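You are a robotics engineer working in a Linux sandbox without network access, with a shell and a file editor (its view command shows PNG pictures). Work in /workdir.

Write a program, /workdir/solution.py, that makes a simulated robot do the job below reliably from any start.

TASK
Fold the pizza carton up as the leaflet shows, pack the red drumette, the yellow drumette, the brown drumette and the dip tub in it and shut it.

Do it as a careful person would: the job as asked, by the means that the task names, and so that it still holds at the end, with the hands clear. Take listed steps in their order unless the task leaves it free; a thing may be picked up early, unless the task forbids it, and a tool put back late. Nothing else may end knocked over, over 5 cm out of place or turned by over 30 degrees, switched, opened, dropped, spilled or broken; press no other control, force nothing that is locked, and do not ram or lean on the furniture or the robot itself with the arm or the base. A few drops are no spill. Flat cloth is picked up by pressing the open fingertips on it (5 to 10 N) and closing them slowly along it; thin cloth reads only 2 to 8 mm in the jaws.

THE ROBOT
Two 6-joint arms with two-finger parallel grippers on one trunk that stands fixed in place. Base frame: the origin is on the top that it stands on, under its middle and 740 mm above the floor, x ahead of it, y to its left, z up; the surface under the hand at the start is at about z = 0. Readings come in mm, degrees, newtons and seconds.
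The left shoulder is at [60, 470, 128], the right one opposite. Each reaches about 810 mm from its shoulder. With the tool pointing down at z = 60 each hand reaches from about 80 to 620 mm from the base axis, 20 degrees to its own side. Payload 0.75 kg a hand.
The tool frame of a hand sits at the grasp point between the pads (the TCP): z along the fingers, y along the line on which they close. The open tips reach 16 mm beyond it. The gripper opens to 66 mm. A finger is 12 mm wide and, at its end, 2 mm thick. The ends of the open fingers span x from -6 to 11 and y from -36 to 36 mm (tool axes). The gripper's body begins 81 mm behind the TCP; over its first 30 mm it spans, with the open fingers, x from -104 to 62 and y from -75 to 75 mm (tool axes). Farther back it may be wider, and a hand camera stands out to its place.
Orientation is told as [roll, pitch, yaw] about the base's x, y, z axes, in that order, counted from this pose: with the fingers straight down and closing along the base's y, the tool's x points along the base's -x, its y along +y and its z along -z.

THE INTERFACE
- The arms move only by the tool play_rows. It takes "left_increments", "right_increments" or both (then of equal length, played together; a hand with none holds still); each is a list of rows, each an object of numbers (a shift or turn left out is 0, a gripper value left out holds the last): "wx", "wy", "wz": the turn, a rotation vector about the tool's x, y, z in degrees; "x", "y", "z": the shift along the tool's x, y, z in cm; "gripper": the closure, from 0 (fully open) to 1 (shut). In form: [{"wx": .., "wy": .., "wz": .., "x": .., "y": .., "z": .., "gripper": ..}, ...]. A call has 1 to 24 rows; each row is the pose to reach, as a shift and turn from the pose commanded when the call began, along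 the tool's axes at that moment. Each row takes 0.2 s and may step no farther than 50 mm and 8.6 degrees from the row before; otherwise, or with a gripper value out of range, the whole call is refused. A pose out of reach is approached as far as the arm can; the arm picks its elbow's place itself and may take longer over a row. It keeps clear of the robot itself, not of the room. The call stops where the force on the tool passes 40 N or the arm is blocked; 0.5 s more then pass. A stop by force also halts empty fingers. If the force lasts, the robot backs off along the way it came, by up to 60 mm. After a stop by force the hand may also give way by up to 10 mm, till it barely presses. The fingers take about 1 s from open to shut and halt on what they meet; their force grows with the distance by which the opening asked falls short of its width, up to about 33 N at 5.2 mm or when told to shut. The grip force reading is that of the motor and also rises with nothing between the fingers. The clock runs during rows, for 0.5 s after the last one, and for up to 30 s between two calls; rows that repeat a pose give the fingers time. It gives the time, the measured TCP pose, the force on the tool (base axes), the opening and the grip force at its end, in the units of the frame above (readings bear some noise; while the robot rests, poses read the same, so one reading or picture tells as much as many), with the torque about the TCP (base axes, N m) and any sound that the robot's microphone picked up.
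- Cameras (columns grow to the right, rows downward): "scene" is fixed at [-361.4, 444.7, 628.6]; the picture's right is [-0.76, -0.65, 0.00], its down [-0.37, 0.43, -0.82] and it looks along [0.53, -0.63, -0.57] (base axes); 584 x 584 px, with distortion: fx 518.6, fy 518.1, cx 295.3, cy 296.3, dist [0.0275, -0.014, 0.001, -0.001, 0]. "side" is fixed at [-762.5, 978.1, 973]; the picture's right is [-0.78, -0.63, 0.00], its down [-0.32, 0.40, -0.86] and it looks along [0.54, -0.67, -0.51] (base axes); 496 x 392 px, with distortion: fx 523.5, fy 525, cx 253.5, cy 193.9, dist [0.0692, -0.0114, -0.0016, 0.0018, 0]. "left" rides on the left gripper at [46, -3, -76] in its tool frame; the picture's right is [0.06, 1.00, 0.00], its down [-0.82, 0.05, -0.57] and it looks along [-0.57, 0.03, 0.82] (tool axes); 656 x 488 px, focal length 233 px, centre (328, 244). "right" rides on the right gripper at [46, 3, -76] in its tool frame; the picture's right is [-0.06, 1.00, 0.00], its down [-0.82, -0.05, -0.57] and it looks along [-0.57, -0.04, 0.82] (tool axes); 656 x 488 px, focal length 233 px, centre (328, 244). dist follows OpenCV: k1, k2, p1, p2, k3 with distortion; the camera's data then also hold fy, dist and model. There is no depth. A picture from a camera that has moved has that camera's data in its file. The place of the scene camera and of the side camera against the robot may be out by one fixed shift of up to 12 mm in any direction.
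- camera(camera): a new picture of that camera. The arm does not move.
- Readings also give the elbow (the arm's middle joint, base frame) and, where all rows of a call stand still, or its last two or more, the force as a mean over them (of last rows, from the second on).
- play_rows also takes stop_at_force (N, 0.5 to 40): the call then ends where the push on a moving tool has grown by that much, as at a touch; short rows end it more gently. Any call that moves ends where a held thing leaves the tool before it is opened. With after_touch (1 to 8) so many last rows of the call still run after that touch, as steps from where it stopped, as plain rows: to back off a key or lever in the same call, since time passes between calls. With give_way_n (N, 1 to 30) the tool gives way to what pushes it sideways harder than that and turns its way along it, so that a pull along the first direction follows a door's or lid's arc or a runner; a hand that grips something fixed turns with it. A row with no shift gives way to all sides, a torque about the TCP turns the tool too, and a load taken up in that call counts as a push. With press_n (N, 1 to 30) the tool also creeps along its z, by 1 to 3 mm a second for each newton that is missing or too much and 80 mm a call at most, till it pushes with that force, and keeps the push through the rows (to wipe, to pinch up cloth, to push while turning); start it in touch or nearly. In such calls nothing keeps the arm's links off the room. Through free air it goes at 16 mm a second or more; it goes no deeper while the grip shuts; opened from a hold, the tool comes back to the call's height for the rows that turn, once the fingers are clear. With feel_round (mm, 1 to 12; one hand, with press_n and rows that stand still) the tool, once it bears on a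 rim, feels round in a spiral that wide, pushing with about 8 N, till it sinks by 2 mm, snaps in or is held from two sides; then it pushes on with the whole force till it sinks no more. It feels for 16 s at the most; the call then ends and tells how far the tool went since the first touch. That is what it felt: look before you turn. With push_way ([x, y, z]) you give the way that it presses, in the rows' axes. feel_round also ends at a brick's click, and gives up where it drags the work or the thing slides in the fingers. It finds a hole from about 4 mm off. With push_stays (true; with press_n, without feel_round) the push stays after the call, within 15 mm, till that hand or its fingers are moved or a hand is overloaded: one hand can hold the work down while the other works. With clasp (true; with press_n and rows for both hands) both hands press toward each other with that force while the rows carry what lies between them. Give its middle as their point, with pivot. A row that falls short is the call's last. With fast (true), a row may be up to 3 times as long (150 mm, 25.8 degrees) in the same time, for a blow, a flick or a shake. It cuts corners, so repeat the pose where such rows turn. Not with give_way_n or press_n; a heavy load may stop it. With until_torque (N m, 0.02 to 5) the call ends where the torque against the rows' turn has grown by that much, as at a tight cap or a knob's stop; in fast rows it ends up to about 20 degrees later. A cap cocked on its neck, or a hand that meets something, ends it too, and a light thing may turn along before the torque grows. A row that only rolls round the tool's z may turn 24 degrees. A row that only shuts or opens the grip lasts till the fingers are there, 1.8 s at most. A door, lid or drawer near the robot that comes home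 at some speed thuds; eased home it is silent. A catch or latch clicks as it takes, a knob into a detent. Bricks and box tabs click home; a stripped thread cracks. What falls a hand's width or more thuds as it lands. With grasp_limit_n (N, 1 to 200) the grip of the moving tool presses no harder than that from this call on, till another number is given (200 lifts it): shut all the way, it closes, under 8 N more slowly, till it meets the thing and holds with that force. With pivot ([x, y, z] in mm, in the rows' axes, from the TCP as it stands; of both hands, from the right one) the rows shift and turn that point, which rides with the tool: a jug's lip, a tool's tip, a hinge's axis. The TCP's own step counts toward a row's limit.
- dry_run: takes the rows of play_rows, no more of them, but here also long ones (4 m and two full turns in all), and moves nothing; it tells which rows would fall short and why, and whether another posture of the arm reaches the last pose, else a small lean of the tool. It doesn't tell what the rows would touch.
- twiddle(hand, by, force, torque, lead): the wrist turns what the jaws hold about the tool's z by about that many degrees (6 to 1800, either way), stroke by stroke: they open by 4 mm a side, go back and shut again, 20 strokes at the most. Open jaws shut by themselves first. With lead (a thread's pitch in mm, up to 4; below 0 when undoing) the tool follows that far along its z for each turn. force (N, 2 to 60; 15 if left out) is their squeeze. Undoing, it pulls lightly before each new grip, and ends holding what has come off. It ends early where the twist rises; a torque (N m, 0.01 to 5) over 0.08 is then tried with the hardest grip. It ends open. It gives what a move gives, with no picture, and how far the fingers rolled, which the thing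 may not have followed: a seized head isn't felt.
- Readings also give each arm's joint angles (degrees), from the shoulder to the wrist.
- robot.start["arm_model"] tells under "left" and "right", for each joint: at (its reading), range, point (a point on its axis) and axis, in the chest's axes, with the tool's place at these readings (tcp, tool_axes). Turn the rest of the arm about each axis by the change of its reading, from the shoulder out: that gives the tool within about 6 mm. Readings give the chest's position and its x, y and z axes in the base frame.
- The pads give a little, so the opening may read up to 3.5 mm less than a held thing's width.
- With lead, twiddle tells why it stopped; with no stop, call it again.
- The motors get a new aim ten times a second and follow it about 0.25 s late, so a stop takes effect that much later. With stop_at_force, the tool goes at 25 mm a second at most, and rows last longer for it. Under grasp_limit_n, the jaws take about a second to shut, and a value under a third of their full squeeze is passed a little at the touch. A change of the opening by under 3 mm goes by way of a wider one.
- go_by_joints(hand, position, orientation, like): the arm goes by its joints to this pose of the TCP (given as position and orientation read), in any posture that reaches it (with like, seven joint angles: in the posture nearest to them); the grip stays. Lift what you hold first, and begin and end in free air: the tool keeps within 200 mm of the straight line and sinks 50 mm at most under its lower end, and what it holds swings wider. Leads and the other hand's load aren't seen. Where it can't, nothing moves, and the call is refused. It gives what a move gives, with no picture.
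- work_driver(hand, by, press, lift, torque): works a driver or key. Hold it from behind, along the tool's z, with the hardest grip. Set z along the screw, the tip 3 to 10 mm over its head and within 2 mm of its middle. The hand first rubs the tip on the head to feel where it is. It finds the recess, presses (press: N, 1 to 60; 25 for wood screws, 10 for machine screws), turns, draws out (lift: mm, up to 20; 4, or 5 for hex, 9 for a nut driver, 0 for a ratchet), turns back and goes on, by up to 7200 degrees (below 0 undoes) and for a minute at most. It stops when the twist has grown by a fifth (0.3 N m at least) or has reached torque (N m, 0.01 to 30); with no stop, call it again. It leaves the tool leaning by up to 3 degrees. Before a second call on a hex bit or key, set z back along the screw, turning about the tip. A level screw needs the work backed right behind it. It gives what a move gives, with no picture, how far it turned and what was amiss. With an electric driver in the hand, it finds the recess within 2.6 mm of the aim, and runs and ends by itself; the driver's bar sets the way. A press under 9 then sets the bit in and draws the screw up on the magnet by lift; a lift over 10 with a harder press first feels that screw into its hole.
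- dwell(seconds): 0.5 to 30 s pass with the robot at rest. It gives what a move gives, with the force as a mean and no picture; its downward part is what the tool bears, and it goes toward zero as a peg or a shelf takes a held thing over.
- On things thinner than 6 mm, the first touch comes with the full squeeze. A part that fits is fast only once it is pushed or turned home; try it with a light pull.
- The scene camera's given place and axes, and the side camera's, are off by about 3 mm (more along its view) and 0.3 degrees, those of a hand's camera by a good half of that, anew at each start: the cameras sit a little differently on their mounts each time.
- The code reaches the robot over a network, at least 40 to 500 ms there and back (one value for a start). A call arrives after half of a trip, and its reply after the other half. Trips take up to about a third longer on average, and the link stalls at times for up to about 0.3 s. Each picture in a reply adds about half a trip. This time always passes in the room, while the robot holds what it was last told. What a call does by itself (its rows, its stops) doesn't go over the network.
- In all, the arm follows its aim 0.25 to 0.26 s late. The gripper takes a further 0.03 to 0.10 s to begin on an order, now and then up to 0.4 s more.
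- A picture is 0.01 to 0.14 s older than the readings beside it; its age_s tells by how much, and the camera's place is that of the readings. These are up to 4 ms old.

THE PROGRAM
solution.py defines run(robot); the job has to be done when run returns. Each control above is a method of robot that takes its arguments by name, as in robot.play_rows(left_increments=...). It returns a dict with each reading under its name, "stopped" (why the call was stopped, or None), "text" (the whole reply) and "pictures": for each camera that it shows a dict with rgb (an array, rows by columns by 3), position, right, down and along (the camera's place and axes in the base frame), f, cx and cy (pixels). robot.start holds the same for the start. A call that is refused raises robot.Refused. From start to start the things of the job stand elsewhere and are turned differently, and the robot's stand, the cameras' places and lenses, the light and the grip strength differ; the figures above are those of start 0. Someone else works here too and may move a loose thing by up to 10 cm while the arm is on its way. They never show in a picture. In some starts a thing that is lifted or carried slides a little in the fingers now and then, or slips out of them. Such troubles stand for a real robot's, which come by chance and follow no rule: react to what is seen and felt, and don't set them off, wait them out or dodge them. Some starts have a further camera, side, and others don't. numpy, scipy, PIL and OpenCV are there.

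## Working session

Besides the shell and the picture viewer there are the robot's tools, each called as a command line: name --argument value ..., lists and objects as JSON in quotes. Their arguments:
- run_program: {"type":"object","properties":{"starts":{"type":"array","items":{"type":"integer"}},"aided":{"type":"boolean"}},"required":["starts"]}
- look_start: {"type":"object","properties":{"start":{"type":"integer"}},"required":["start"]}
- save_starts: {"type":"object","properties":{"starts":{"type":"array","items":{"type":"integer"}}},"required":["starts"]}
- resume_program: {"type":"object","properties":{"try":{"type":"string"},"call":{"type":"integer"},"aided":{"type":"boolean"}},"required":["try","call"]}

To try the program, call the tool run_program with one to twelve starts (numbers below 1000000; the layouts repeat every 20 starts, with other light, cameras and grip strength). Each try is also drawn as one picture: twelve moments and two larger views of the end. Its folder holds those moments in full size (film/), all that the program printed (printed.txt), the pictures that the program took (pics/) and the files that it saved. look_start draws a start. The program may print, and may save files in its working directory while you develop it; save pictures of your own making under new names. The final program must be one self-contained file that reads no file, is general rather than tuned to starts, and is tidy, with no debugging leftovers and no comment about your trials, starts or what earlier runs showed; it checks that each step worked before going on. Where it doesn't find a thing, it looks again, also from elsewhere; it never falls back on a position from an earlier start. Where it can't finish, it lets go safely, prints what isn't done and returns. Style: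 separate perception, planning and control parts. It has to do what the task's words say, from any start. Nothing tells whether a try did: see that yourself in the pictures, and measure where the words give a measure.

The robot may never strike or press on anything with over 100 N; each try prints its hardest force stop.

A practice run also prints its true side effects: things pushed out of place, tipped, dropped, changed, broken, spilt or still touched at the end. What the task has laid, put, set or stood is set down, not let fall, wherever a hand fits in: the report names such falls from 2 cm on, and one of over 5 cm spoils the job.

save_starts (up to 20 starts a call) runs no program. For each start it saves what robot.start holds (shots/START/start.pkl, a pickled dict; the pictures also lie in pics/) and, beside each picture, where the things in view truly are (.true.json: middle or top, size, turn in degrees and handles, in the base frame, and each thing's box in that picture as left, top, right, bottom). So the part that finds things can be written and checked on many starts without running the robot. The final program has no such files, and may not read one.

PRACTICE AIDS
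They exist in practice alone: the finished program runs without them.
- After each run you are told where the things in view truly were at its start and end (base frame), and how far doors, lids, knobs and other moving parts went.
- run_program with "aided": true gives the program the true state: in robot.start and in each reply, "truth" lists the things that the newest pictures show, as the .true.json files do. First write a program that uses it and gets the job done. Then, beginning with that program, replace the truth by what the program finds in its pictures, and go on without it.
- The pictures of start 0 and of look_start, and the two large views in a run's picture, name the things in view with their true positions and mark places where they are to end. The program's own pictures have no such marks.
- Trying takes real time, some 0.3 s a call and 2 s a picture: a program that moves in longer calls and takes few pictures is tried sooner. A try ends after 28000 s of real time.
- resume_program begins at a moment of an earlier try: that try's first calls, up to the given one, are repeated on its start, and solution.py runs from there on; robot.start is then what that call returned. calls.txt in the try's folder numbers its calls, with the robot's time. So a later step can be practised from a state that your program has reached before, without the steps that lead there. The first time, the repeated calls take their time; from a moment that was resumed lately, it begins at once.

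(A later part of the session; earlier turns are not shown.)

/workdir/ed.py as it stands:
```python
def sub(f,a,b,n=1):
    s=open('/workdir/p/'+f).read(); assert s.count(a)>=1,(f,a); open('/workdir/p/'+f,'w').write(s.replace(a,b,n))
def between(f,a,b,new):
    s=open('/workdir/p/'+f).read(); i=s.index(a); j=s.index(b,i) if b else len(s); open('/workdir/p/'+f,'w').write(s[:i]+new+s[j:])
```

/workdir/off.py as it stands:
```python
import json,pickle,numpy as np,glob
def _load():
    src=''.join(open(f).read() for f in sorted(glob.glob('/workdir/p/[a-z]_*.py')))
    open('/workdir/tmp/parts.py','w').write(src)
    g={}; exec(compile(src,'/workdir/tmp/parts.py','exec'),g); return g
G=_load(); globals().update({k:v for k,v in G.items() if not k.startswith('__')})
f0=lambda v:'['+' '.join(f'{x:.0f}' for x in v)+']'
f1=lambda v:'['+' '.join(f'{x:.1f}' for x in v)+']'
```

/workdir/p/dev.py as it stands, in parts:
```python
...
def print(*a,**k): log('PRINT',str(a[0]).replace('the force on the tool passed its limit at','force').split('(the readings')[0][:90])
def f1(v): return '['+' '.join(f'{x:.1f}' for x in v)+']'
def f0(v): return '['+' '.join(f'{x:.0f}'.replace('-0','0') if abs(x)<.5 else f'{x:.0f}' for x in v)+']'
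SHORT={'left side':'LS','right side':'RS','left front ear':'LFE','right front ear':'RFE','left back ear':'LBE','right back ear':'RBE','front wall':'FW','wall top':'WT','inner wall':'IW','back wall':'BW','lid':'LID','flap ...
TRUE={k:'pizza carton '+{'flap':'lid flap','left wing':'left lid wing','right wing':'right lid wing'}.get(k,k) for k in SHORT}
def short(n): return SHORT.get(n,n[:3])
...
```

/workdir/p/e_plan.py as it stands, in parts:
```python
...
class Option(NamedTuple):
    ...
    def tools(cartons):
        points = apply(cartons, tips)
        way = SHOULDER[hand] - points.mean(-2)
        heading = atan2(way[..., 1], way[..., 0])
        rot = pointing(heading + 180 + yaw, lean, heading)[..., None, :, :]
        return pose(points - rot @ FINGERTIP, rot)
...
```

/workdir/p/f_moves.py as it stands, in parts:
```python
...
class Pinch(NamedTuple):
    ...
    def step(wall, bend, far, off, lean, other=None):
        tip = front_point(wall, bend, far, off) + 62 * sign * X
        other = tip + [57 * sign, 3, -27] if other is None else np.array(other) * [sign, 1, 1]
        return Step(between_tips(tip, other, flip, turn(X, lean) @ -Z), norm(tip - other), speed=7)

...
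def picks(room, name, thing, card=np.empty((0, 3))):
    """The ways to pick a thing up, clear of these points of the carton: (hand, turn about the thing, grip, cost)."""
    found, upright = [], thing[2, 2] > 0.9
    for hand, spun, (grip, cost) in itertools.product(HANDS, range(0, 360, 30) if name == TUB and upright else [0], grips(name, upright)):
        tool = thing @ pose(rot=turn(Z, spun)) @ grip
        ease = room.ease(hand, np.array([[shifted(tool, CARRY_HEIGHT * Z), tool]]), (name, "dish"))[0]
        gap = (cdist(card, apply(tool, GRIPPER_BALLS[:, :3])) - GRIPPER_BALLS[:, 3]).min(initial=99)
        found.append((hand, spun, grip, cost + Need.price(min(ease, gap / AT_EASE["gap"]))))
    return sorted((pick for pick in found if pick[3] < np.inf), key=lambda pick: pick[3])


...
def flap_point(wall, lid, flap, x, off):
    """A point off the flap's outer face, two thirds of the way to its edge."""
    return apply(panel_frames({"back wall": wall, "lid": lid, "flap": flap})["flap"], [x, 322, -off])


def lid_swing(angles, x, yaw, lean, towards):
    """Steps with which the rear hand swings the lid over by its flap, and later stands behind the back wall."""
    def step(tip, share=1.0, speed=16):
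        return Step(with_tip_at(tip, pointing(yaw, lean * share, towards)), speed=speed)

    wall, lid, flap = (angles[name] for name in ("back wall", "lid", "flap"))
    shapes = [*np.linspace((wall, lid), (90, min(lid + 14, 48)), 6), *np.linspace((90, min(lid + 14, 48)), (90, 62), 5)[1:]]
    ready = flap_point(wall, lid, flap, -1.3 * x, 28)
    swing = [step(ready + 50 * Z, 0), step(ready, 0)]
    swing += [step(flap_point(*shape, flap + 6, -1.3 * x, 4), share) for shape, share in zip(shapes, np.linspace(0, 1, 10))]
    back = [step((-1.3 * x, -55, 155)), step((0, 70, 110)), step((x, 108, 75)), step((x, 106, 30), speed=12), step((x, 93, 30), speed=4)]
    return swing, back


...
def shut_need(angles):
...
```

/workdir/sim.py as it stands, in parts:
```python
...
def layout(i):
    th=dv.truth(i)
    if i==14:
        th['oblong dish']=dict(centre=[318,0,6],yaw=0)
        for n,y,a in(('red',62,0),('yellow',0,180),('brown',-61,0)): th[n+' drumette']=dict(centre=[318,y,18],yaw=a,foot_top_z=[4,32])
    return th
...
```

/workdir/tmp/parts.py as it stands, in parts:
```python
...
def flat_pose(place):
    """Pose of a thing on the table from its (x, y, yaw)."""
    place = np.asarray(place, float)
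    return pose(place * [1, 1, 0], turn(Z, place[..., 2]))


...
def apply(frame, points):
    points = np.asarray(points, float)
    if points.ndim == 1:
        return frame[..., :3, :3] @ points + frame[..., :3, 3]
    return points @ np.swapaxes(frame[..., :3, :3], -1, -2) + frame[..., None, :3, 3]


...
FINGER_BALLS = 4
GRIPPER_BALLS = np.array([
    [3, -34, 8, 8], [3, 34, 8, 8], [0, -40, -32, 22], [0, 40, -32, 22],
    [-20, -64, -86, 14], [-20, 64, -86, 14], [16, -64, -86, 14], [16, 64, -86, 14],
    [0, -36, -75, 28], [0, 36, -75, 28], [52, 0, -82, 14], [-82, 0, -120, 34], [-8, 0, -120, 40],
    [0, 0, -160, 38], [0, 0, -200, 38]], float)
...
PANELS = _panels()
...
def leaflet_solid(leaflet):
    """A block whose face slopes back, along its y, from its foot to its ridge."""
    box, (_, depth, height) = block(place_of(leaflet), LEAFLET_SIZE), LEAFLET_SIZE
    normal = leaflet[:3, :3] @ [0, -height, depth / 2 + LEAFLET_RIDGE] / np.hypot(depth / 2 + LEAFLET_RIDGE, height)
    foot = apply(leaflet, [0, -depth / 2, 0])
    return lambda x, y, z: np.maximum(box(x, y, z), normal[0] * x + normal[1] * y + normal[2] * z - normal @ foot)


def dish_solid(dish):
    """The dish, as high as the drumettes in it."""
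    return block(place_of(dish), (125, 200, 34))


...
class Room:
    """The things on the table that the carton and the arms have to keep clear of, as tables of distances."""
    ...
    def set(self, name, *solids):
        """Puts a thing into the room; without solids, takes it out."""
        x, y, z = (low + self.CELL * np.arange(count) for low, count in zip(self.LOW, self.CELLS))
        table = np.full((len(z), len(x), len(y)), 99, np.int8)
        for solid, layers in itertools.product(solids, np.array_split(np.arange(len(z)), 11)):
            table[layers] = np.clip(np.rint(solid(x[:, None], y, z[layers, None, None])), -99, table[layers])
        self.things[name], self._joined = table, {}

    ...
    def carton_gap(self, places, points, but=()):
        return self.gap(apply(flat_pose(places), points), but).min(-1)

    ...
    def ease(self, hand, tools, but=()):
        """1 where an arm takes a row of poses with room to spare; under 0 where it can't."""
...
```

```bash
cd /workdir && cat p/l_eyes.py p/m_arms.py; cat st.py mk2.sh exp/full.py
```

```text
# ======================================================================================
# Perception: keeping track of everything
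# ======================================================================================


class Eyes:
    """Takes the pictures, and keeps the estimate, the things' poses and the room up to date."""

    def __init__(self, robot, estimate, room):
        self.robot, self.estimate, self.room = robot, estimate, room
        self.rng = np.random.default_rng(0)
        self.views = [View(name, picture, estimate) for name, picture in robot.start["pictures"].items()]
        self.things, self.packed = {}, {}  # poses in the room, and in the carton's frame
        self.before, self.handled = estimate.x.copy(), False  # the state at the last look; was the carton touched since?
        self.unsure = set()  # panels that were moved and haven't been seen well since
        self.shapes = []  # the rival outcomes of the last move, if it has several
        self.locked = False  # the tabs hold the front and the sides square

    def look(self, *cameras):
        self.views = [View(name, self.robot.camera(camera=name)["pictures"][name], self.estimate) for name in cameras]
        return self.views

    def _note(self, name, found):
        if name == "dish" and found[:3, 0] @ self.things.get(name, found)[:3, 0] < 0:
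            found = found @ pose(rot=turn(Z, 180))  # it looks the same both ways
        self.things[name] = found
        x, y, _ = apply(inv(self.estimate.carton), found[:3, 3])
        self.packed.pop(name, None)
        if abs(x) < 80 and abs(y) < 76 and found[2, 2] > 0.9 and self.locked:
            self.packed[name] = inv(self.estimate.carton) @ found
        elif name in SOLIDS:
            self.room.set(name, SOLIDS[name](found))

    def is_tub_down(self):
        return self.things[TUB][2, 2] < 0.9

    def contents(self):
        """Points of the things in the carton, in its frame."""
        return np.vstack([np.empty((0, 3)), *(apply(at, part) for name, at in self.packed.items() for part, _ in SHAPES[name])])

    def find(self, name, views):
        """Tells if a thing is found in these pictures."""
        if name == "leaflet":
            found, share, area = fit_thing(views, name, leaflet_places())
            found = found if share > 0.7 and area > 300 else None
        else:
            near = [name, *DRUMETTES] if name == "dish" else [name]
            found = sight_thing(views, name, [self.things[other][:3, 3] for other in near if other in self.things])
        if found is not None:
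            self._note(name, found)
        return found is not None

    def spot(self, hand, name, *others):
        """Has a close look at a thing, and at others that may be near it."""
        views = self.look(hand)
        for other in others:
            self.find(other, views)
        if not self.find(name, views):
            raise Trouble(f"the {name} isn't where it was")

    def find_blank(self, views):
        """Tells if the flat blank is found in these pictures."""
        estimate, fits = self.estimate, []
        for view in views:
            for place in blank_places(view, 8 if view.name == "scene" else 3):
                x, cov = estimate.x.copy(), estimate.cov.copy()
                x[estimate.PLACE] = place
                cov[estimate.PLACE, estimate.PLACE] += np.diag([18, 18, 3]) ** 2
                fits.append(align([view], x, cov, self.rng) + (view,))
        x, cov, _, view = max(fits, key=lambda fit: fit[2])
        found = match_quality([view], x) > 0.8
        if found:
            estimate.x, estimate.cov, self.before = x, cov, x.copy()
        return found

    def expect(self, place, mm, degrees, angles=None, otherwise=()):
        """Takes in what a move should have done to the carton, how far that may be out, and how else it may have ended."""
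        estimate = self.estimate
        self.handled, self.shapes = True, [angles, *otherwise] if otherwise else []
        estimate.x[estimate.PLACE] += np.r_[place[:2] - estimate.place[:2], wrap(place[2] - estimate.place[2])]
        estimate.doubt(estimate.PLACE, [mm, mm, degrees])
        for panel, angle in (angles or {}).items():
            self._assume(panel, angle)
            self.unsure.add(panel)

    def _assume(self, panel, angle):
        stopped = panel == "back wall" and angle > 80  # by the sides' ends
        self.estimate.reset(panel, min(angle, 89) if stopped else angle, 2.5 if stopped else 8)

    def _allow_for_creep(self, hands):
        """The arms' errors change with their posture, and folded card creeps, unless the front locks it."""
        estimate, angles = self.estimate, self.estimate.angles(self.before)
        creep = 2.5 if self.handled else 1.0
        estimate.doubt(estimate.PLACE, [1.5, 1.5, 0.5])
        estimate.doubt(estimate.ANGLES, [0.3 if angle < 4 else 1.0 if panel in FRONT[1:] else creep for panel, angle in angles.items()])
        for panel in LOCKED if self.locked else ():
            estimate.reset(panel, 90, 1.5)
            self.unsure.discard(panel)
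        for first in (12 * HANDS.index(hand) for hand in hands):
            estimate.doubt(slice(first, first + 12), [0.06] * 6 + [0] * 3 + [0.2] * 3)

    def _fit(self, views):
        fits = []
        for shape in self.shapes or [{}]:
            for panel, angle in shape.items():
                self._assume(panel, angle)
            fits.append(fit_carton(views, self.estimate, self.unsure, self.before, self.rng))
        return max(fits, key=lambda fit: fit[0])

    def _seek(self, views):
        """Looks for the carton between where it was and where it should be, and all around."""
        estimate = self.estimate
        expected = estimate.x.copy(), estimate.cov.copy()
        guesses = list(np.linspace(self.before, estimate.x, 5))
        for shift in itertools.product((-100, -50, 0, 50, 100), (-100, -50, 0, 50, 100), (-20, 0, 20)):
            guesses.append(estimate.x.copy())
            guesses[-1][estimate.PLACE] += shift
        estimate.doubt(estimate.PLACE, [22, 22, 8])
        fits = [align(views, guess, estimate.cov, self.rng, reaches=(30,)) for guess in guesses]
        estimate.x[estimate.PLACE] = max(fits, key=lambda fit: fit[2])[0][estimate.PLACE]
        fit = self._fit(views)
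        estimate.x, estimate.cov = expected
        return fit

    def check(self, *hands):
        """Has a look at the carton with these hands' cameras, and from afar if it was handled or seems to have moved."""
        estimate = self.estimate
        views = self.look(*hands, "scene") if self.handled or not hands else self.look(*hands)
        self._allow_for_creep(hands)
        best = self._fit(views)
        if not is_convincing(views, best[1]) and views[-1].name != "scene":
            self.views = views = views + self.look("scene")
            best = self._fit(views)
        if not is_convincing(views, best[1]):
            best = max(best, self._seek(views), key=lambda fit: fit[0])
        if best[0] < 0.6:
            raise Trouble("the carton isn't seen")
        _, estimate.x, estimate.cov = best
        self.before, self.handled = estimate.x.copy(), False
        self.unsure = {panel for panel in self.unsure if estimate.spread(panel) > 4}

# ======================================================================================
# Control: the arms
# ======================================================================================


def rows_between(a, b, speed, spin):
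    """How many rows it takes from one pose to another."""
    way = max(norm(b[:3, 3] - a[:3, 3]) / speed, norm(rotvec(a[:3, :3].T @ b[:3, :3])) / spin)
    return max(1, int(np.ceil(way - 1e-6)))


class Arm:
    """What an arm was last told."""

    def __init__(self, hand, reply):
        self.told = read_tool(reply, hand)
        self.q = read_joints(reply, hand)
        self.way = np.zeros(6)
        self.opening = FULL_OPENING
        self.push = 0.0
        self.bearing = 0.0  # the finger that carries the push: -1, 1, or 0 for both
        self.anchored = False


class Arms:
    """Moves the tools along true poses: allows for the arms' errors, their sag, friction and give."""

    def __init__(self, robot, estimate):
        self.robot, self.estimate, self.reply = robot, estimate, robot.start
        self.arm = {hand: Arm(hand, robot.start) for hand in HANDS}
        self.clicks = 0

    def reading(self, hand, what):
        return self.reply[f"{hand}_{what}"]

    def joints(self, hand):
        return read_joints(self.reply, hand)

    def tool(self, hand):
        return self.estimate.tool(hand, self.joints(hand))

    def goal(self, hand):
        return self.estimate.tool(hand, self.arm[hand].q)

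    def _halt(self, hands, why):
        """A move has ended early: from now on the arms count from where they are."""
        for hand in hands:
            arm = self.arm[hand]
            arm.told, arm.q, arm.push, arm.anchored = read_tool(self.reply, hand), self.joints(hand), 0.0, False
            arm.opening = max(self.reading(hand, "opening"), 0.1)
        raise Trouble(why)

    def _call(self, control, hands, **arguments):
        try:
            self.reply = getattr(self.robot, control)(**arguments)
        except self.robot.Refused as refusal:
            self._halt(hands, str(refusal))

    def _command(self, hand, tool):
        """Rows count from the pose last commanded; a move by joints makes that pose a known one."""
        angles = Rotation.from_matrix(tool[:3, :3] @ TOOL_DOWN).as_euler("xyz", degrees=True)
        self._call("go_by_joints", [hand], hand=hand, position=tool[:3, 3].tolist(), orientation=angles.tolist(),
                   like=np.insert(self.arm[hand].q, 2, 0.0).tolist())

    def anchor(self, hand):
        arm = self.arm[hand]
        arm.way = np.zeros(6)
        arm.told = tool_pose(hand, arm.q + joint_lag(hand, arm.q, arm.way))
        self._command(hand, arm.told)
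        arm.anchored = True

    def _samples(self, hand, steps):
        """(tool pose, opening, push) for each row."""
        arm, rows = self.arm[hand], []
        last = (self.goal(hand), arm.opening, arm.push)
        for step in steps:
            goal = tuple(old if new is None else new for old, new in zip(last, step))
            count = max(rows_between(last[0], goal[0], step.speed, step.spin),
                        int(np.ceil(max((goal[2] - last[2]) / 6, (last[2] - goal[2]) / 12))))
            for share in np.arange(1, count + 1) / count:
                opening = last[1] + (goal[1] - last[1]) * share if last[1] > 0 and goal[1] > 0 else goal[1]
                rows.append((blend(last[0], goal[0], share), opening, last[2] + (goal[2] - last[2]) * share))
            last = goal
        return rows

    def _aims(self, hand, samples):
        """(pose to command, opening) for each row, from what the arm was last told on."""
        arm = self.arm[hand]
        aims = [(arm.told, arm.opening)]
        for tool, opening, push in samples:
            q = self.estimate.joints(hand, tool)
            arm.way = np.clip(arm.way + (q - arm.q) / 0.15, -1, 1)
            width = opening if opening > 0 else self.reading(hand, "opening")
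            give = joint_spring(hand, q, -push * Z, FINGERTIP + arm.bearing * width / 2 * Y)
            arm.told = tool_pose(hand, q + joint_lag(hand, q, arm.way) + give)
            arm.q, arm.opening, arm.push = q, opening, push
            aims.append((arm.told, opening))
        return aims

    @staticmethod
    def _rows(aims):
        rows = []
        for (_, before), (tool, opening) in zip(aims, aims[1:]):
            change = inv(aims[0][0]) @ tool
            row = dict(zip(("wx", "wy", "wz", "x", "y", "z"), np.r_[rotvec(change[:3, :3]), change[:3, 3] / 10].tolist()))
            if abs(opening - before) > 1e-6:
                row["gripper"] = float(np.clip(1 - opening / FULL_OPENING, 0, 1))
            rows.append(row)
        return rows

    def move(self, paths, carrying=False, **options):
        """Plays {hand: steps} together."""
        samples = {hand: self._samples(hand, steps) for hand, steps in paths.items()}
        count = max(map(len, samples.values()))
        for hand, rows in samples.items():
            rows += rows[-1:] * (count - len(rows))
            if joint_margin(self.estimate.joints(hand, np.array([row[0] for row in rows]))).min() < min(0.5, joint_margin(self.arm[hand].q) - 1):
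                raise Trouble(f"the {hand} hand can't reach")
        aims = {hand: self._aims(hand, rows) for hand, rows in samples.items()}
        for i in range(count, 0, -1):
            parts = max(rows_between(rows[i - 1][0], rows[i][0], 48, 8.3) for rows in aims.values())
            for rows in aims.values():
                rows[i:i] = [(blend(rows[i - 1][0], rows[i][0], k / parts), rows[i][1]) for k in range(1, parts)]
        self._play(aims, carrying, options)

    def _play(self, aims, carrying, options):
        done, count = 0, len(next(iter(aims.values()))) - 1
        while done < count:
            rows = {f"{hand}_increments": self._rows(aims[hand][done:done + 25]) for hand in aims}
            self._call("play_rows", aims, **rows, **options)
            self.clicks += (self.reply.get("heard") or "").count("click")
            stopped = self.reply["stopped"] or next((key for key in self.reply if "out of reach" in key), None)
            if not stopped:
                done += 24
            elif "left the tool" in stopped and not carrying:  # only card that came off the fingers
                done += int(re.search(r"row (\d+)", stopped).group(1))
                for hand in aims:
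                    self._command(hand, aims[hand][done][0])
            else:
                self._halt(aims, stopped)

    def fingertip(self, hand):
        """The tip that carries the push, in the tool's frame."""
        return FINGERTIP + self.arm[hand].bearing * self.reading(hand, "opening") / 2 * Y

    def land(self, hand, steps, level):
        """Ends these steps with a light touch on a surface at this height, and learns the arm's error from it."""
        for push in (5.0, 9.0, 13.0) + (15.0,) * 8:
            self.move({hand: steps + [Step(push=push), Step()]})
            if self.reading(hand, "wrist_force")[2] > 5.5:
                return self.estimate.touch(hand, self.joints(hand), self.fingertip(hand), level)
            steps = [Step(shifted(self.goal(hand), -Z))] * (push > 9)
        raise Trouble(f"the {hand} hand finds nothing to rest on")

    def push_for(self, hand, force):
        """The push to ask for next, so that the hand comes to press with this force."""
        return max(0.0, self.arm[hand].push + np.clip(0.6 * (force - self.reading(hand, "wrist_force")[2]), -9, 9))

    def bear(self, hand, force):
        """Presses down where the hand rests, with about this force."""
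        for _ in range(6):
            if abs(self.reading(hand, "wrist_force")[2] - force) < 3:
                return
            self.move({hand: [Step(push=self.push_for(hand, force)), Step()]})

    def drag(self, hand, tools, force):
        """Keeps pressing with about this force while the hand goes through these poses."""
        for some in np.array_split(tools, len(tools) // 3 + 1):
            self.move({hand: [Step(tool, push=self.push_for(hand, force), speed=14, spin=4) for tool in some]})

    def follow(self, hand, route, opening=None, carrying=False):
        """Goes through free air through these joint angles."""
        if not self.arm[hand].anchored:
            self.anchor(hand)
        steps, last = [], self.arm[hand].q
        for q in route:
            for count in itertools.count(1):
                tools = [self.estimate.tool(hand, between) for between in np.linspace(last, q, count + 1)]
                if all(rows_between(a, b, 38, 7.2) == 1 for a, b in zip(tools, tools[1:])):
                    break
            steps += [Step(tool, opening, speed=45, spin=8) for tool in tools[1:]]
            last = q
        self.move({hand: steps}, carrying)
        if norm((self.tool(hand) - self.goal(hand))[:3, 3]) > 14:
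            self.anchor(hand)

# loads a dumped state offline
from off import *
import base64,os,glob
os.makedirs('/workdir/tmp/fk',exist_ok=True); _c=os.getcwd(); os.chdir('/workdir/tmp/fk'); exec(open('/workdir/p/dev.py').read(),G); os.chdir(_c)
def job(run,n):
    class R: start={'pictures':{}}; Refused=KeyError
    return G['make_job'](R,open(f'/workdir/runs/{run}/state_{n}.txt').read())
#!/bin/bash
# mk2.sh exp.py [statefile]
cd /workdir
{ cat p/[a-z]_*.py p/dev.py
if [ -n "$2" ]; then echo "STATE='$(cat $2)'"; else echo "STATE=None"; fi; cat $1; } > solution.py; python3 -m py_compile solution.py
def run(robot):
    w=make_job(robot,STATE)
    def body():
        if not STATE:
            w.survey(); log(*[w.eyes.tell(n) for n in w.eyes.things]); w.dump(); w.make_room()
        w.work(); w.withdraw()
    guarded(w,body)
```

```bash
cd /workdir && cat > tmp/e.py <<'E'
from ed import *
sub('p/f_moves.py','''        gap = (cdist(card, apply(tool, GRIPPER_BALLS[:, :3])) - GRIPPER_BALLS[:, 3]).min(initial=99)
''','''        over_table = (apply(np.array([tool, grip]), GRIPPER_BALLS[:, :3])[..., 2] - GRIPPER_BALLS[:, 3])[:, FINGER_BALLS:].min() - 8
        gap = (cdist(card, apply(tool, GRIPPER_BALLS[:, :3])) - GRIPPER_BALLS[:, 3]).min(initial=over_table)
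''')
E
PYTHONPATH=. python3 tmp/e.py; grep -n over_table p/f_moves.py; time OMP_NUM_THREADS=1 python3 mock.py 1 6 115 2>&1 | cut -c1-700
```

```text
1 27s 406 RS[180 -190 -180] RFE[210 -145 -195] IW[225 -70 -215] RW[195 -70 -205] RW[225 -70 -205] flap[180 -55 -170] BW[210 -55 -175]
6 73s 477 LS~[15 -175 165] RS[15 35 165] RS[15 170 210] RS[15 170 235] RS[165 170 245] RS[195 185 245] RS[210 200 250] RFE[225 140 280] IW[225 140 295] RBE[210 80 295] BW[285 95 320] RD[420 110 310] RD[420 110 285] lid[375 35 285] lid[195 -10 290]
15 29s 460 LS~[90 -130 178] RS[60 35 90] RS[60 35 90] IW[120 5 85] RBE[180 20 90] LW[195 35 140] LW[195 65 150] RW[180 50 165] RW[180 35 165] flap[195 5 150] BW[225 -10 130] RD[195 5 155] **lid: there is no room for it **lid: there is no room for it **lid: there is no room for it **lid: there is no room for it **END lid: no success in 6 triesTraceback (most recent call last):
  File "/workdir/tmp/e.py", line 2, in <module>
    sub('p/f_moves.py','''        gap = (cdist(card, apply(tool, GRIPPER_BALLS[:, :3])) - GRIPPER_BALLS[:, 3]).min(initial=99)
    ~~~^^^^^^^^^^^^^^^^^^^^^^^^^^^^^^^^^^^^^^^^^^^^^^^^^^^^^^^^^^^^^^^^^^^^^^^^^^^^^^^^^^^^^^^^^^^^^^^^^^^^^^^^^^^^^^^^^^^^^^^
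    ''','''        over_table = (apply(np.array([tool, grip]), GRIPPER_BALLS[:, :3])[..., 2] - GRIPPER_BALLS[:, 3])[:, FINGER_BALLS:].min() - 8
    ^^^^^^^^^^^^^^^^^^^^^^^^^^^^^^^^^^^^^^^^^^^^^^^^^^^^^^^^^^^^^^^^^^^^^^^^^^^^^^^^^^^^^^^^^^^^^^^^^^^^^^^^^^^^^^^^^^^^^^^^^^^^^^^^^^^^^^^^^^^
            gap = (cdist(card, apply(tool, GRIPPER_BALLS[:, :3])) - GRIPPER_BALLS[:, 3]).min(initial=over_table)
            ^^^^^^^^^^^^^^^^^^^^^^^^^^^^^^^^^^^^^^^^^^^^^^^^^^^^^^^^^^^^^^^^^^^^^^^^^^^^^^^^^^^^^^^^^^^^^^^^^^^^
    ''')
    ^^^^
  File "/workdir/ed.py", line 2, in sub
    s=open('/workdir/p/'+f).read(); assert s.count(a)>=1,(f,a); open('/workdir/p/'+f,'w').write(s.replace(a,b,n))
      ~~~~^^^^^^^^^^^^^^^^^
FileNotFoundError: [Errno 2] No such file or directory: '/workdir/p/p/f_moves.py'

real	2m12.021s
user	2m9.425s
sys	0m0.642s
```

```bash
cd /workdir && sed -i "s#'p/f_moves.py'#'f_moves.py'#" tmp/e.py && PYTHONPATH=. python3 tmp/e.py; grep -n over_table p/f_moves.py; cat mock.py; nproc
```

```text
261:        over_table = (apply(np.array([tool, grip]), GRIPPER_BALLS[:, :3])[..., 2] - GRIPPER_BALLS[:, 3])[:, FINGER_BALLS:].min() - 8
262:        gap = (cdist(card, apply(tool, GRIPPER_BALLS[:, :3])) - GRIPPER_BALLS[:, 3]).min(initial=over_table)
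# whole job against ideal arms and eyes with a little noise: catches coding slips and reach troubles
import sys,time,traceback,dv
from off import *
from sim import layout,short
def go(i,seed):
    rng=np.random.default_rng(seed); st=dv.start(i); est=Estimate(st); room=Room(); th=layout(i); out=[]
    class MA(Arms):
        n=0
        def _call(s,control,hands,**a):
            MA.n+=1; r=dict(stopped=None)
            for h in HANDS:
                rows=a.get(h+'_increments')
                if rows:
                    assert len(rows)<=24
                    T=[np.eye(4)]+[pose(10*np.array([x['x'],x['y'],x['z']]),from_rotvec(np.array([x['wx'],x['wy'],x['wz']]))) for x in rows]
                    assert all(rows_between(p,q,50,8.6)==1 for p,q in zip(T,T[1:]))
                arm=s.arm[h]; T=tool_pose(h,arm.q)
                r.update({h+'_position':T[:3,3],h+'_orientation':Rotation.from_matrix(T[:3,:3]@TOOL_DOWN).as_euler('xyz',degrees=True),h+'_wrist_force':[0,0,arm.push+1],h+'_opening':arm.opening or 30})
            s.reply=r
    class ME(Eyes):
        def look(s,*c): return []
        def find(s,name,views):
            s._note(name,s.things[name]@pose([*rng.normal(0,1.5,2),0],turn(Z,180*rng.integers(2)*(name=='dish')))); return True
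        def find_blank(s,views): return True
        def check(s,*h):
            k=1 if s.handled else .25
            est.x[est.PLACE]+=rng.normal(0,[2.5*k,2.5*k,1*k])
            for p in s.unsure: est.x[est.slot(p)]+=rng.normal(0,1.5)
            s._allow_for_creep(h); s.handled=False; s.unsure=set()
    class R: start=st
    eyes=ME(R,est,room); arms=MA(R,est); w=Job(arms,eyes,room)
    est.x[:24]=rng.normal(0,Estimate.ARM_SPREAD*2)*.8
    est.x[est.PLACE]=[*th['pizza carton']['centre'][:2],th['pizza carton']['yaw']]
    P=lambda t:flat_pose([*t['centre'][:2],t['yaw']])
    eyes.things={'dish':P(th['oblong dish']),'leaflet':P(th['leaflet']),TUB:flat_pose([*th[TUB]['centre'][:2],0])}
    for n,y,a in(('red',62,0),('yellow',0,180),('brown',-61,0)): eyes.things[n+' drumette']=shifted(P(th[n+' drumette']),4*Z) if n+' drumette' in th else eyes.things['dish']@pose((0,y,4),turn(Z,a))
    if seed>100: eyes.things[TUB]=flat_pose([*th[TUB]['centre'][:2],rng.uniform(0,360)])@ON_ITS_SIDE
    ro=w._roll_over; sh=w.shut; cnt=[0]
    def shut(*a):
        sh(*a); cnt[0]+=1
        if seed>100 and cnt[0]<3: eyes.expect(est.place,1,1,eyes.shapes[cnt[0]])
    w.shut=shut; se=w._seat_tabs
    def seat(h): se(h); arms.clicks=2*(seed<100 or w.presses>0)
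    w._seat_tabs=seat
    def roll(*a): ro(*a)
    w._roll_over=roll; sl=w.slide
    def slide(pl,hold): out.append(short(w.planner.next_stage(w.done,est.place)[0].name)+('~' if hold.how=='rest' else '')+f0(pl[-1])); sl(pl,hold)
    w.slide=slide; G['print']=lambda t:out.append('**'+t); t0=time.time()
    try: w.survey(); w.make_room(); w.work(); w.withdraw()
    except Trouble as t: out.append(f'**END {t}')
    except Exception: out.append(traceback.format_exc()[-700:])
    print(i,f'{time.time()-t0:.0f}s',MA.n,*out,flush=True)
for a in sys.argv[1:]: go(int(a)%20,int(a))
2
```

```bash
cd /workdir && cat > tmp/d1.py <<'E'
import dv
from off import *
from sim import layout
th=layout(15); room=Room(); P=lambda t:flat_pose([*t['centre'][:2],t['yaw']])
room.set('dish',dish_solid(P(th['oblong dish']))); room.set('leaflet',leaflet_solid(P(th['leaflet'])))
A={**dict.fromkeys(PANELS,90.0),'back wall':30,'lid':0,'flap':45}
for upd in ({},{'back wall':85,'lid':79,'flap':88},{'back wall':84,'lid':62,'flap':40},{'back wall':55,'lid':50,'flap':45}):
    need=shut_need({**A,**upd}); pl=np.array([195.,5,155]); C=flat_pose(pl[None])
    print(upd,'room',room.carton_gap(pl[None],need.points)/16)
    print(' opt',[(o.hand[0],o.how,round(float(room.ease(o.hand,o.tools(C))[0]),2)) for o in need.options if room.ease(o.hand,o.tools(C))[0]>0][:12])
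    print(' hel',[(o.hand[0],o.how,round(float(room.ease(o.hand,o.tools(C))[0]),2)) for o in need.helpers if room.ease(o.hand,o.tools(C))[0]>0])
    print(' crowd',np.unique(np.round(need.crowding))[:8])
E
PYTHONPATH=. python3 tmp/d1.py
```

```text
Traceback (most recent call last):
  File "/workdir/tmp/d1.py", line 1, in <module>
    import dv
  File "/workdir/dv.py", line 1, in <module>
    import json,pickle,glob,numpy as np,cv2
ModuleNotFoundError: No module named 'cv2'
```

```bash
cd /workdir && cp tmp/d1.py d1.py && python3 d1.py
```

```text
{} room [-3.5]
 opt [('r', (-40, 90, 18, 90), 0.38), ('r', (-40, 90, 25, 50), 1.0), ('r', (-40, 180, 18, 90), 1.0), ('r', (-40, 180, 25, 50), 1.0), ('r', (-40, 270, 18, 90), 1.0), ('r', (-40, 270, 25, 50), 1.0), ('r', (40, 0, 18, 90), 1.0), ('r', (40, 0, 25, 130), 1.0), ('r', (40, 0, 25, 170), 0.6), ('r', (40, 180, 18, 90), 1.0), ('r', (40, 180, 25, 130), 1.0), ('r', (40, 180, 25, 170), 0.6)]
 hel [('l', (-40, -1, 0), 0.94), ('l', (-40, -1, -22), 0.75), ('l', (-40, -1, 22), 1.0), ('l', (40, -1, 0), 1.0), ('l', (40, -1, -22), 0.88), ('l', (40, -1, 22), 1.0)]
 crowd [  0.  23.  24.  35.  72.  87. 106. 110.]
{'back wall': 85, 'lid': 79, 'flap': 88} room [4.1875]
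 opt [('r', (-40, 0, 18, 90), 1.0), ('r', (-40, 0, 25, 50), 1.0), ('l', (-40, 0, 25, 10), 0.75), ('r', (-40, 0, 25, 10), 0.75), ('r', (-40, 90, 18, 90), 0.34), ('r', (-40, 90, 25, 50), 1.0), ('l', (-40, 90, 25, 10), 1.0), ('r', (-40, 90, 25, 10), 1.0), ('r', (-40, 180, 18, 90), 1.0), ('r', (-40, 180, 25, 50), 1.0), ('l', (-40, 180, 25, 10), 1.0), ('r', (-40, 180, 25, 10), 1.0)]
 hel [('l', (-40, 1, -22), 0.06), ('l', (-40, -1, 0), 1.0), ('l', (-40, -1, -22), 1.0), ('l', (-40, -1, 22), 1.0), ('l', (40, -1, 0), 1.0), ('l', (40, -1, -22), 1.0), ('l', (40, -1, 22), 0.91)]
 crowd [  0.  23.  30.  37.  43. 106. 110. 115.]
{'back wall': 84, 'lid': 62, 'flap': 40} room [-3.5]
 opt [('l', (-40, 0, 25, 10), 0.75), ('l', (-40, 90, 25, 10), 1.0), ('l', (-40, 180, 25, 10), 1.0), ('l', (-40, 270, 25, 10), 1.0), ('l', (40, 0, 18, 90), 0.01), ('l', (40, 270, 18, 90), 0.05)]
 hel [('l', (-40, -1, 0), 0.94), ('l', (-40, -1, -22), 0.75), ('l', (-40, -1, 22), 1.0), ('l', (40, -1, 0), 1.0), ('l', (40, -1, -22), 0.88), ('l', (40, -1, 22), 1.0)]
 crowd [  0.  23.  28.  34.  77.  86. 106. 110.]
{'back wall': 55, 'lid': 50, 'flap': 45} room [-3.5]
 opt [('r', (-40, 90, 18, 90), 0.38), ('r', (-40, 90, 25, 50), 0.87), ('r', (-40, 180, 18, 90), 1.0), ('r', (-40, 180, 25, 50), 0.78), ('r', (-40, 270, 18, 90), 0.85), ('r', (-40, 270, 25, 50), 0.62), ('r', (40, 0, 18, 90), 1.0), ('r', (40, 0, 25, 130), 1.0), ('r', (40, 0, 25, 170), 0.51), ('r', (40, 180, 18, 90), 1.0), ('r', (40, 180, 25, 130), 1.0), ('r', (40, 180, 25, 170), 0.53)]
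 hel [('l', (-40, -1, 0), 0.94), ('l', (-40, -1, -22), 0.75), ('l', (-40, -1, 22), 1.0), ('l', (40, -1, 0), 1.0), ('l', (40, -1, -22), 0.88), ('l', (40, -1, 22), 1.0)]
 crowd [  0.  23.  24.  35.  72.  87. 106. 110.]
```

```bash
cd /workdir && cat > e.py <<'E'
from ed import *
sub('f_moves.py','''    ready = flap_point(wall, lid, flap, -1.3 * x, 28)
    swing = [step(ready + 50 * Z, 0), step(ready, 0)]
    swing += [step(flap_point(*shape, flap + 6, -1.3 * x, 4), share) for shape, share in zip(shapes, np.linspace(0, 1, 10))]
''','''    ready, over = flap_point(wall, lid, flap, -1.3 * x, 28), np.interp(wall + lid, (40, 140), (0, 1))
    swing = [step(ready + (50 - 35 * over) * Z, over), step(ready, over)]
    swing += [step(flap_point(*shape, flap + 6, -1.3 * x, 4), share) for shape, share in zip(shapes, np.linspace(over, 1, 10))]
''')
E
python3 e.py; python3 d1.py | cut -c1-400 | grep -v -e hel -e crowd; OMP_NUM_THREADS=1 python3 mock.py 115 2>&1 | cut -c1-700 & OMP_NUM_THREADS=1 python3 mock.py 112 2>&1 | cut -c1-700; wait
```

```text
{} room [-3.5]
 opt [('r', (-40, 90, 18, 90), 0.38), ('r', (-40, 90, 25, 50), 1.0), ('r', (-40, 180, 18, 90), 1.0), ('r', (-40, 180, 25, 50), 1.0), ('r', (-40, 270, 18, 90), 1.0), ('r', (-40, 270, 25, 50), 1.0), ('r', (40, 0, 18, 90), 1.0), ('r', (40, 0, 25, 130), 1.0), ('r', (40, 0, 25, 170), 0.6), ('r', (40, 180, 18, 90), 1.0), ('r', (40, 180, 25, 130), 1.0), ('r', (40, 180, 25, 170), 0.6)]
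{'back wall': 85, 'lid': 79, 'flap': 88} room [4.1875]
 opt [('r', (-40, 0, 18, 90), 1.0), ('r', (-40, 0, 25, 50), 1.0), ('l', (-40, 0, 25, 10), 0.75), ('r', (-40, 0, 25, 10), 0.75), ('r', (-40, 90, 18, 90), 0.34), ('r', (-40, 90, 25, 50), 1.0), ('l', (-40, 90, 25, 10), 1.0), ('r', (-40, 90, 25, 10), 1.0), ('r', (-40, 180, 18, 90), 1.0), ('r', (-40, 180, 25, 50), 1.0), ('l', (-40, 180, 25, 10), 1.0), ('r', (-40, 180, 25, 10), 1.0)]
{'back wall': 84, 'lid': 62, 'flap': 40} room [-3.5]
 opt [('r', (-40, 0, 18, 90), 1.0), ('r', (-40, 0, 25, 50), 0.94), ('l', (-40, 0, 25, 10), 0.75), ('r', (-40, 90, 18, 90), 0.38), ('r', (-40, 90, 25, 50), 1.0), ('l', (-40, 90, 25, 10), 1.0), ('r', (-40, 180, 18, 90), 1.0), ('r', (-40, 180, 25, 50), 1.0), ('l', (-40, 180, 25, 10), 1.0), ('r', (-40, 270, 18, 90), 1.0), ('r', (-40, 270, 25, 50), 0.84), ('l', (-40, 270, 25, 10), 1.0)]
{'back wall': 55, 'lid': 50, 'flap': 45} room [-3.5]
 opt [('r', (-40, 90, 18, 90), 0.38), ('r', (-40, 90, 25, 50), 0.69), ('r', (-40, 180, 18, 90), 1.0), ('r', (-40, 180, 25, 50), 1.0), ('l', (-40, 180, 25, 10), 0.23), ('r', (-40, 270, 18, 90), 1.0), ('r', (-40, 270, 25, 50), 0.69), ('r', (40, 0, 18, 90), 1.0), ('r', (40, 0, 25, 130), 1.0), ('r', (40, 0, 25, 170), 0.6), ('r', (40, 180, 18, 90), 1.0), ('r', (40, 180, 25, 130), 1.0)]
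15 24s 481 LS~[90 -130 178] RS[60 35 90] RS[60 35 90] IW[120 5 85] RBE[180 20 90] LW[195 35 140] LW[195 65 150] RW[180 50 165] RW[180 35 165] flap[195 5 150] BW[225 -10 130] RD[195 5 155]
12 29s 480 RS~[135 -220 160] RFE[150 -175 145] IW[225 -160 145] RW[225 -70 145] flap[255 -70 175] flap[255 -70 180] RD[255 -55 175] lid[255 -100 175]
```

```bash
cd /workdir && ./mk2.sh exp/full.py
```

```text
(no output)
```

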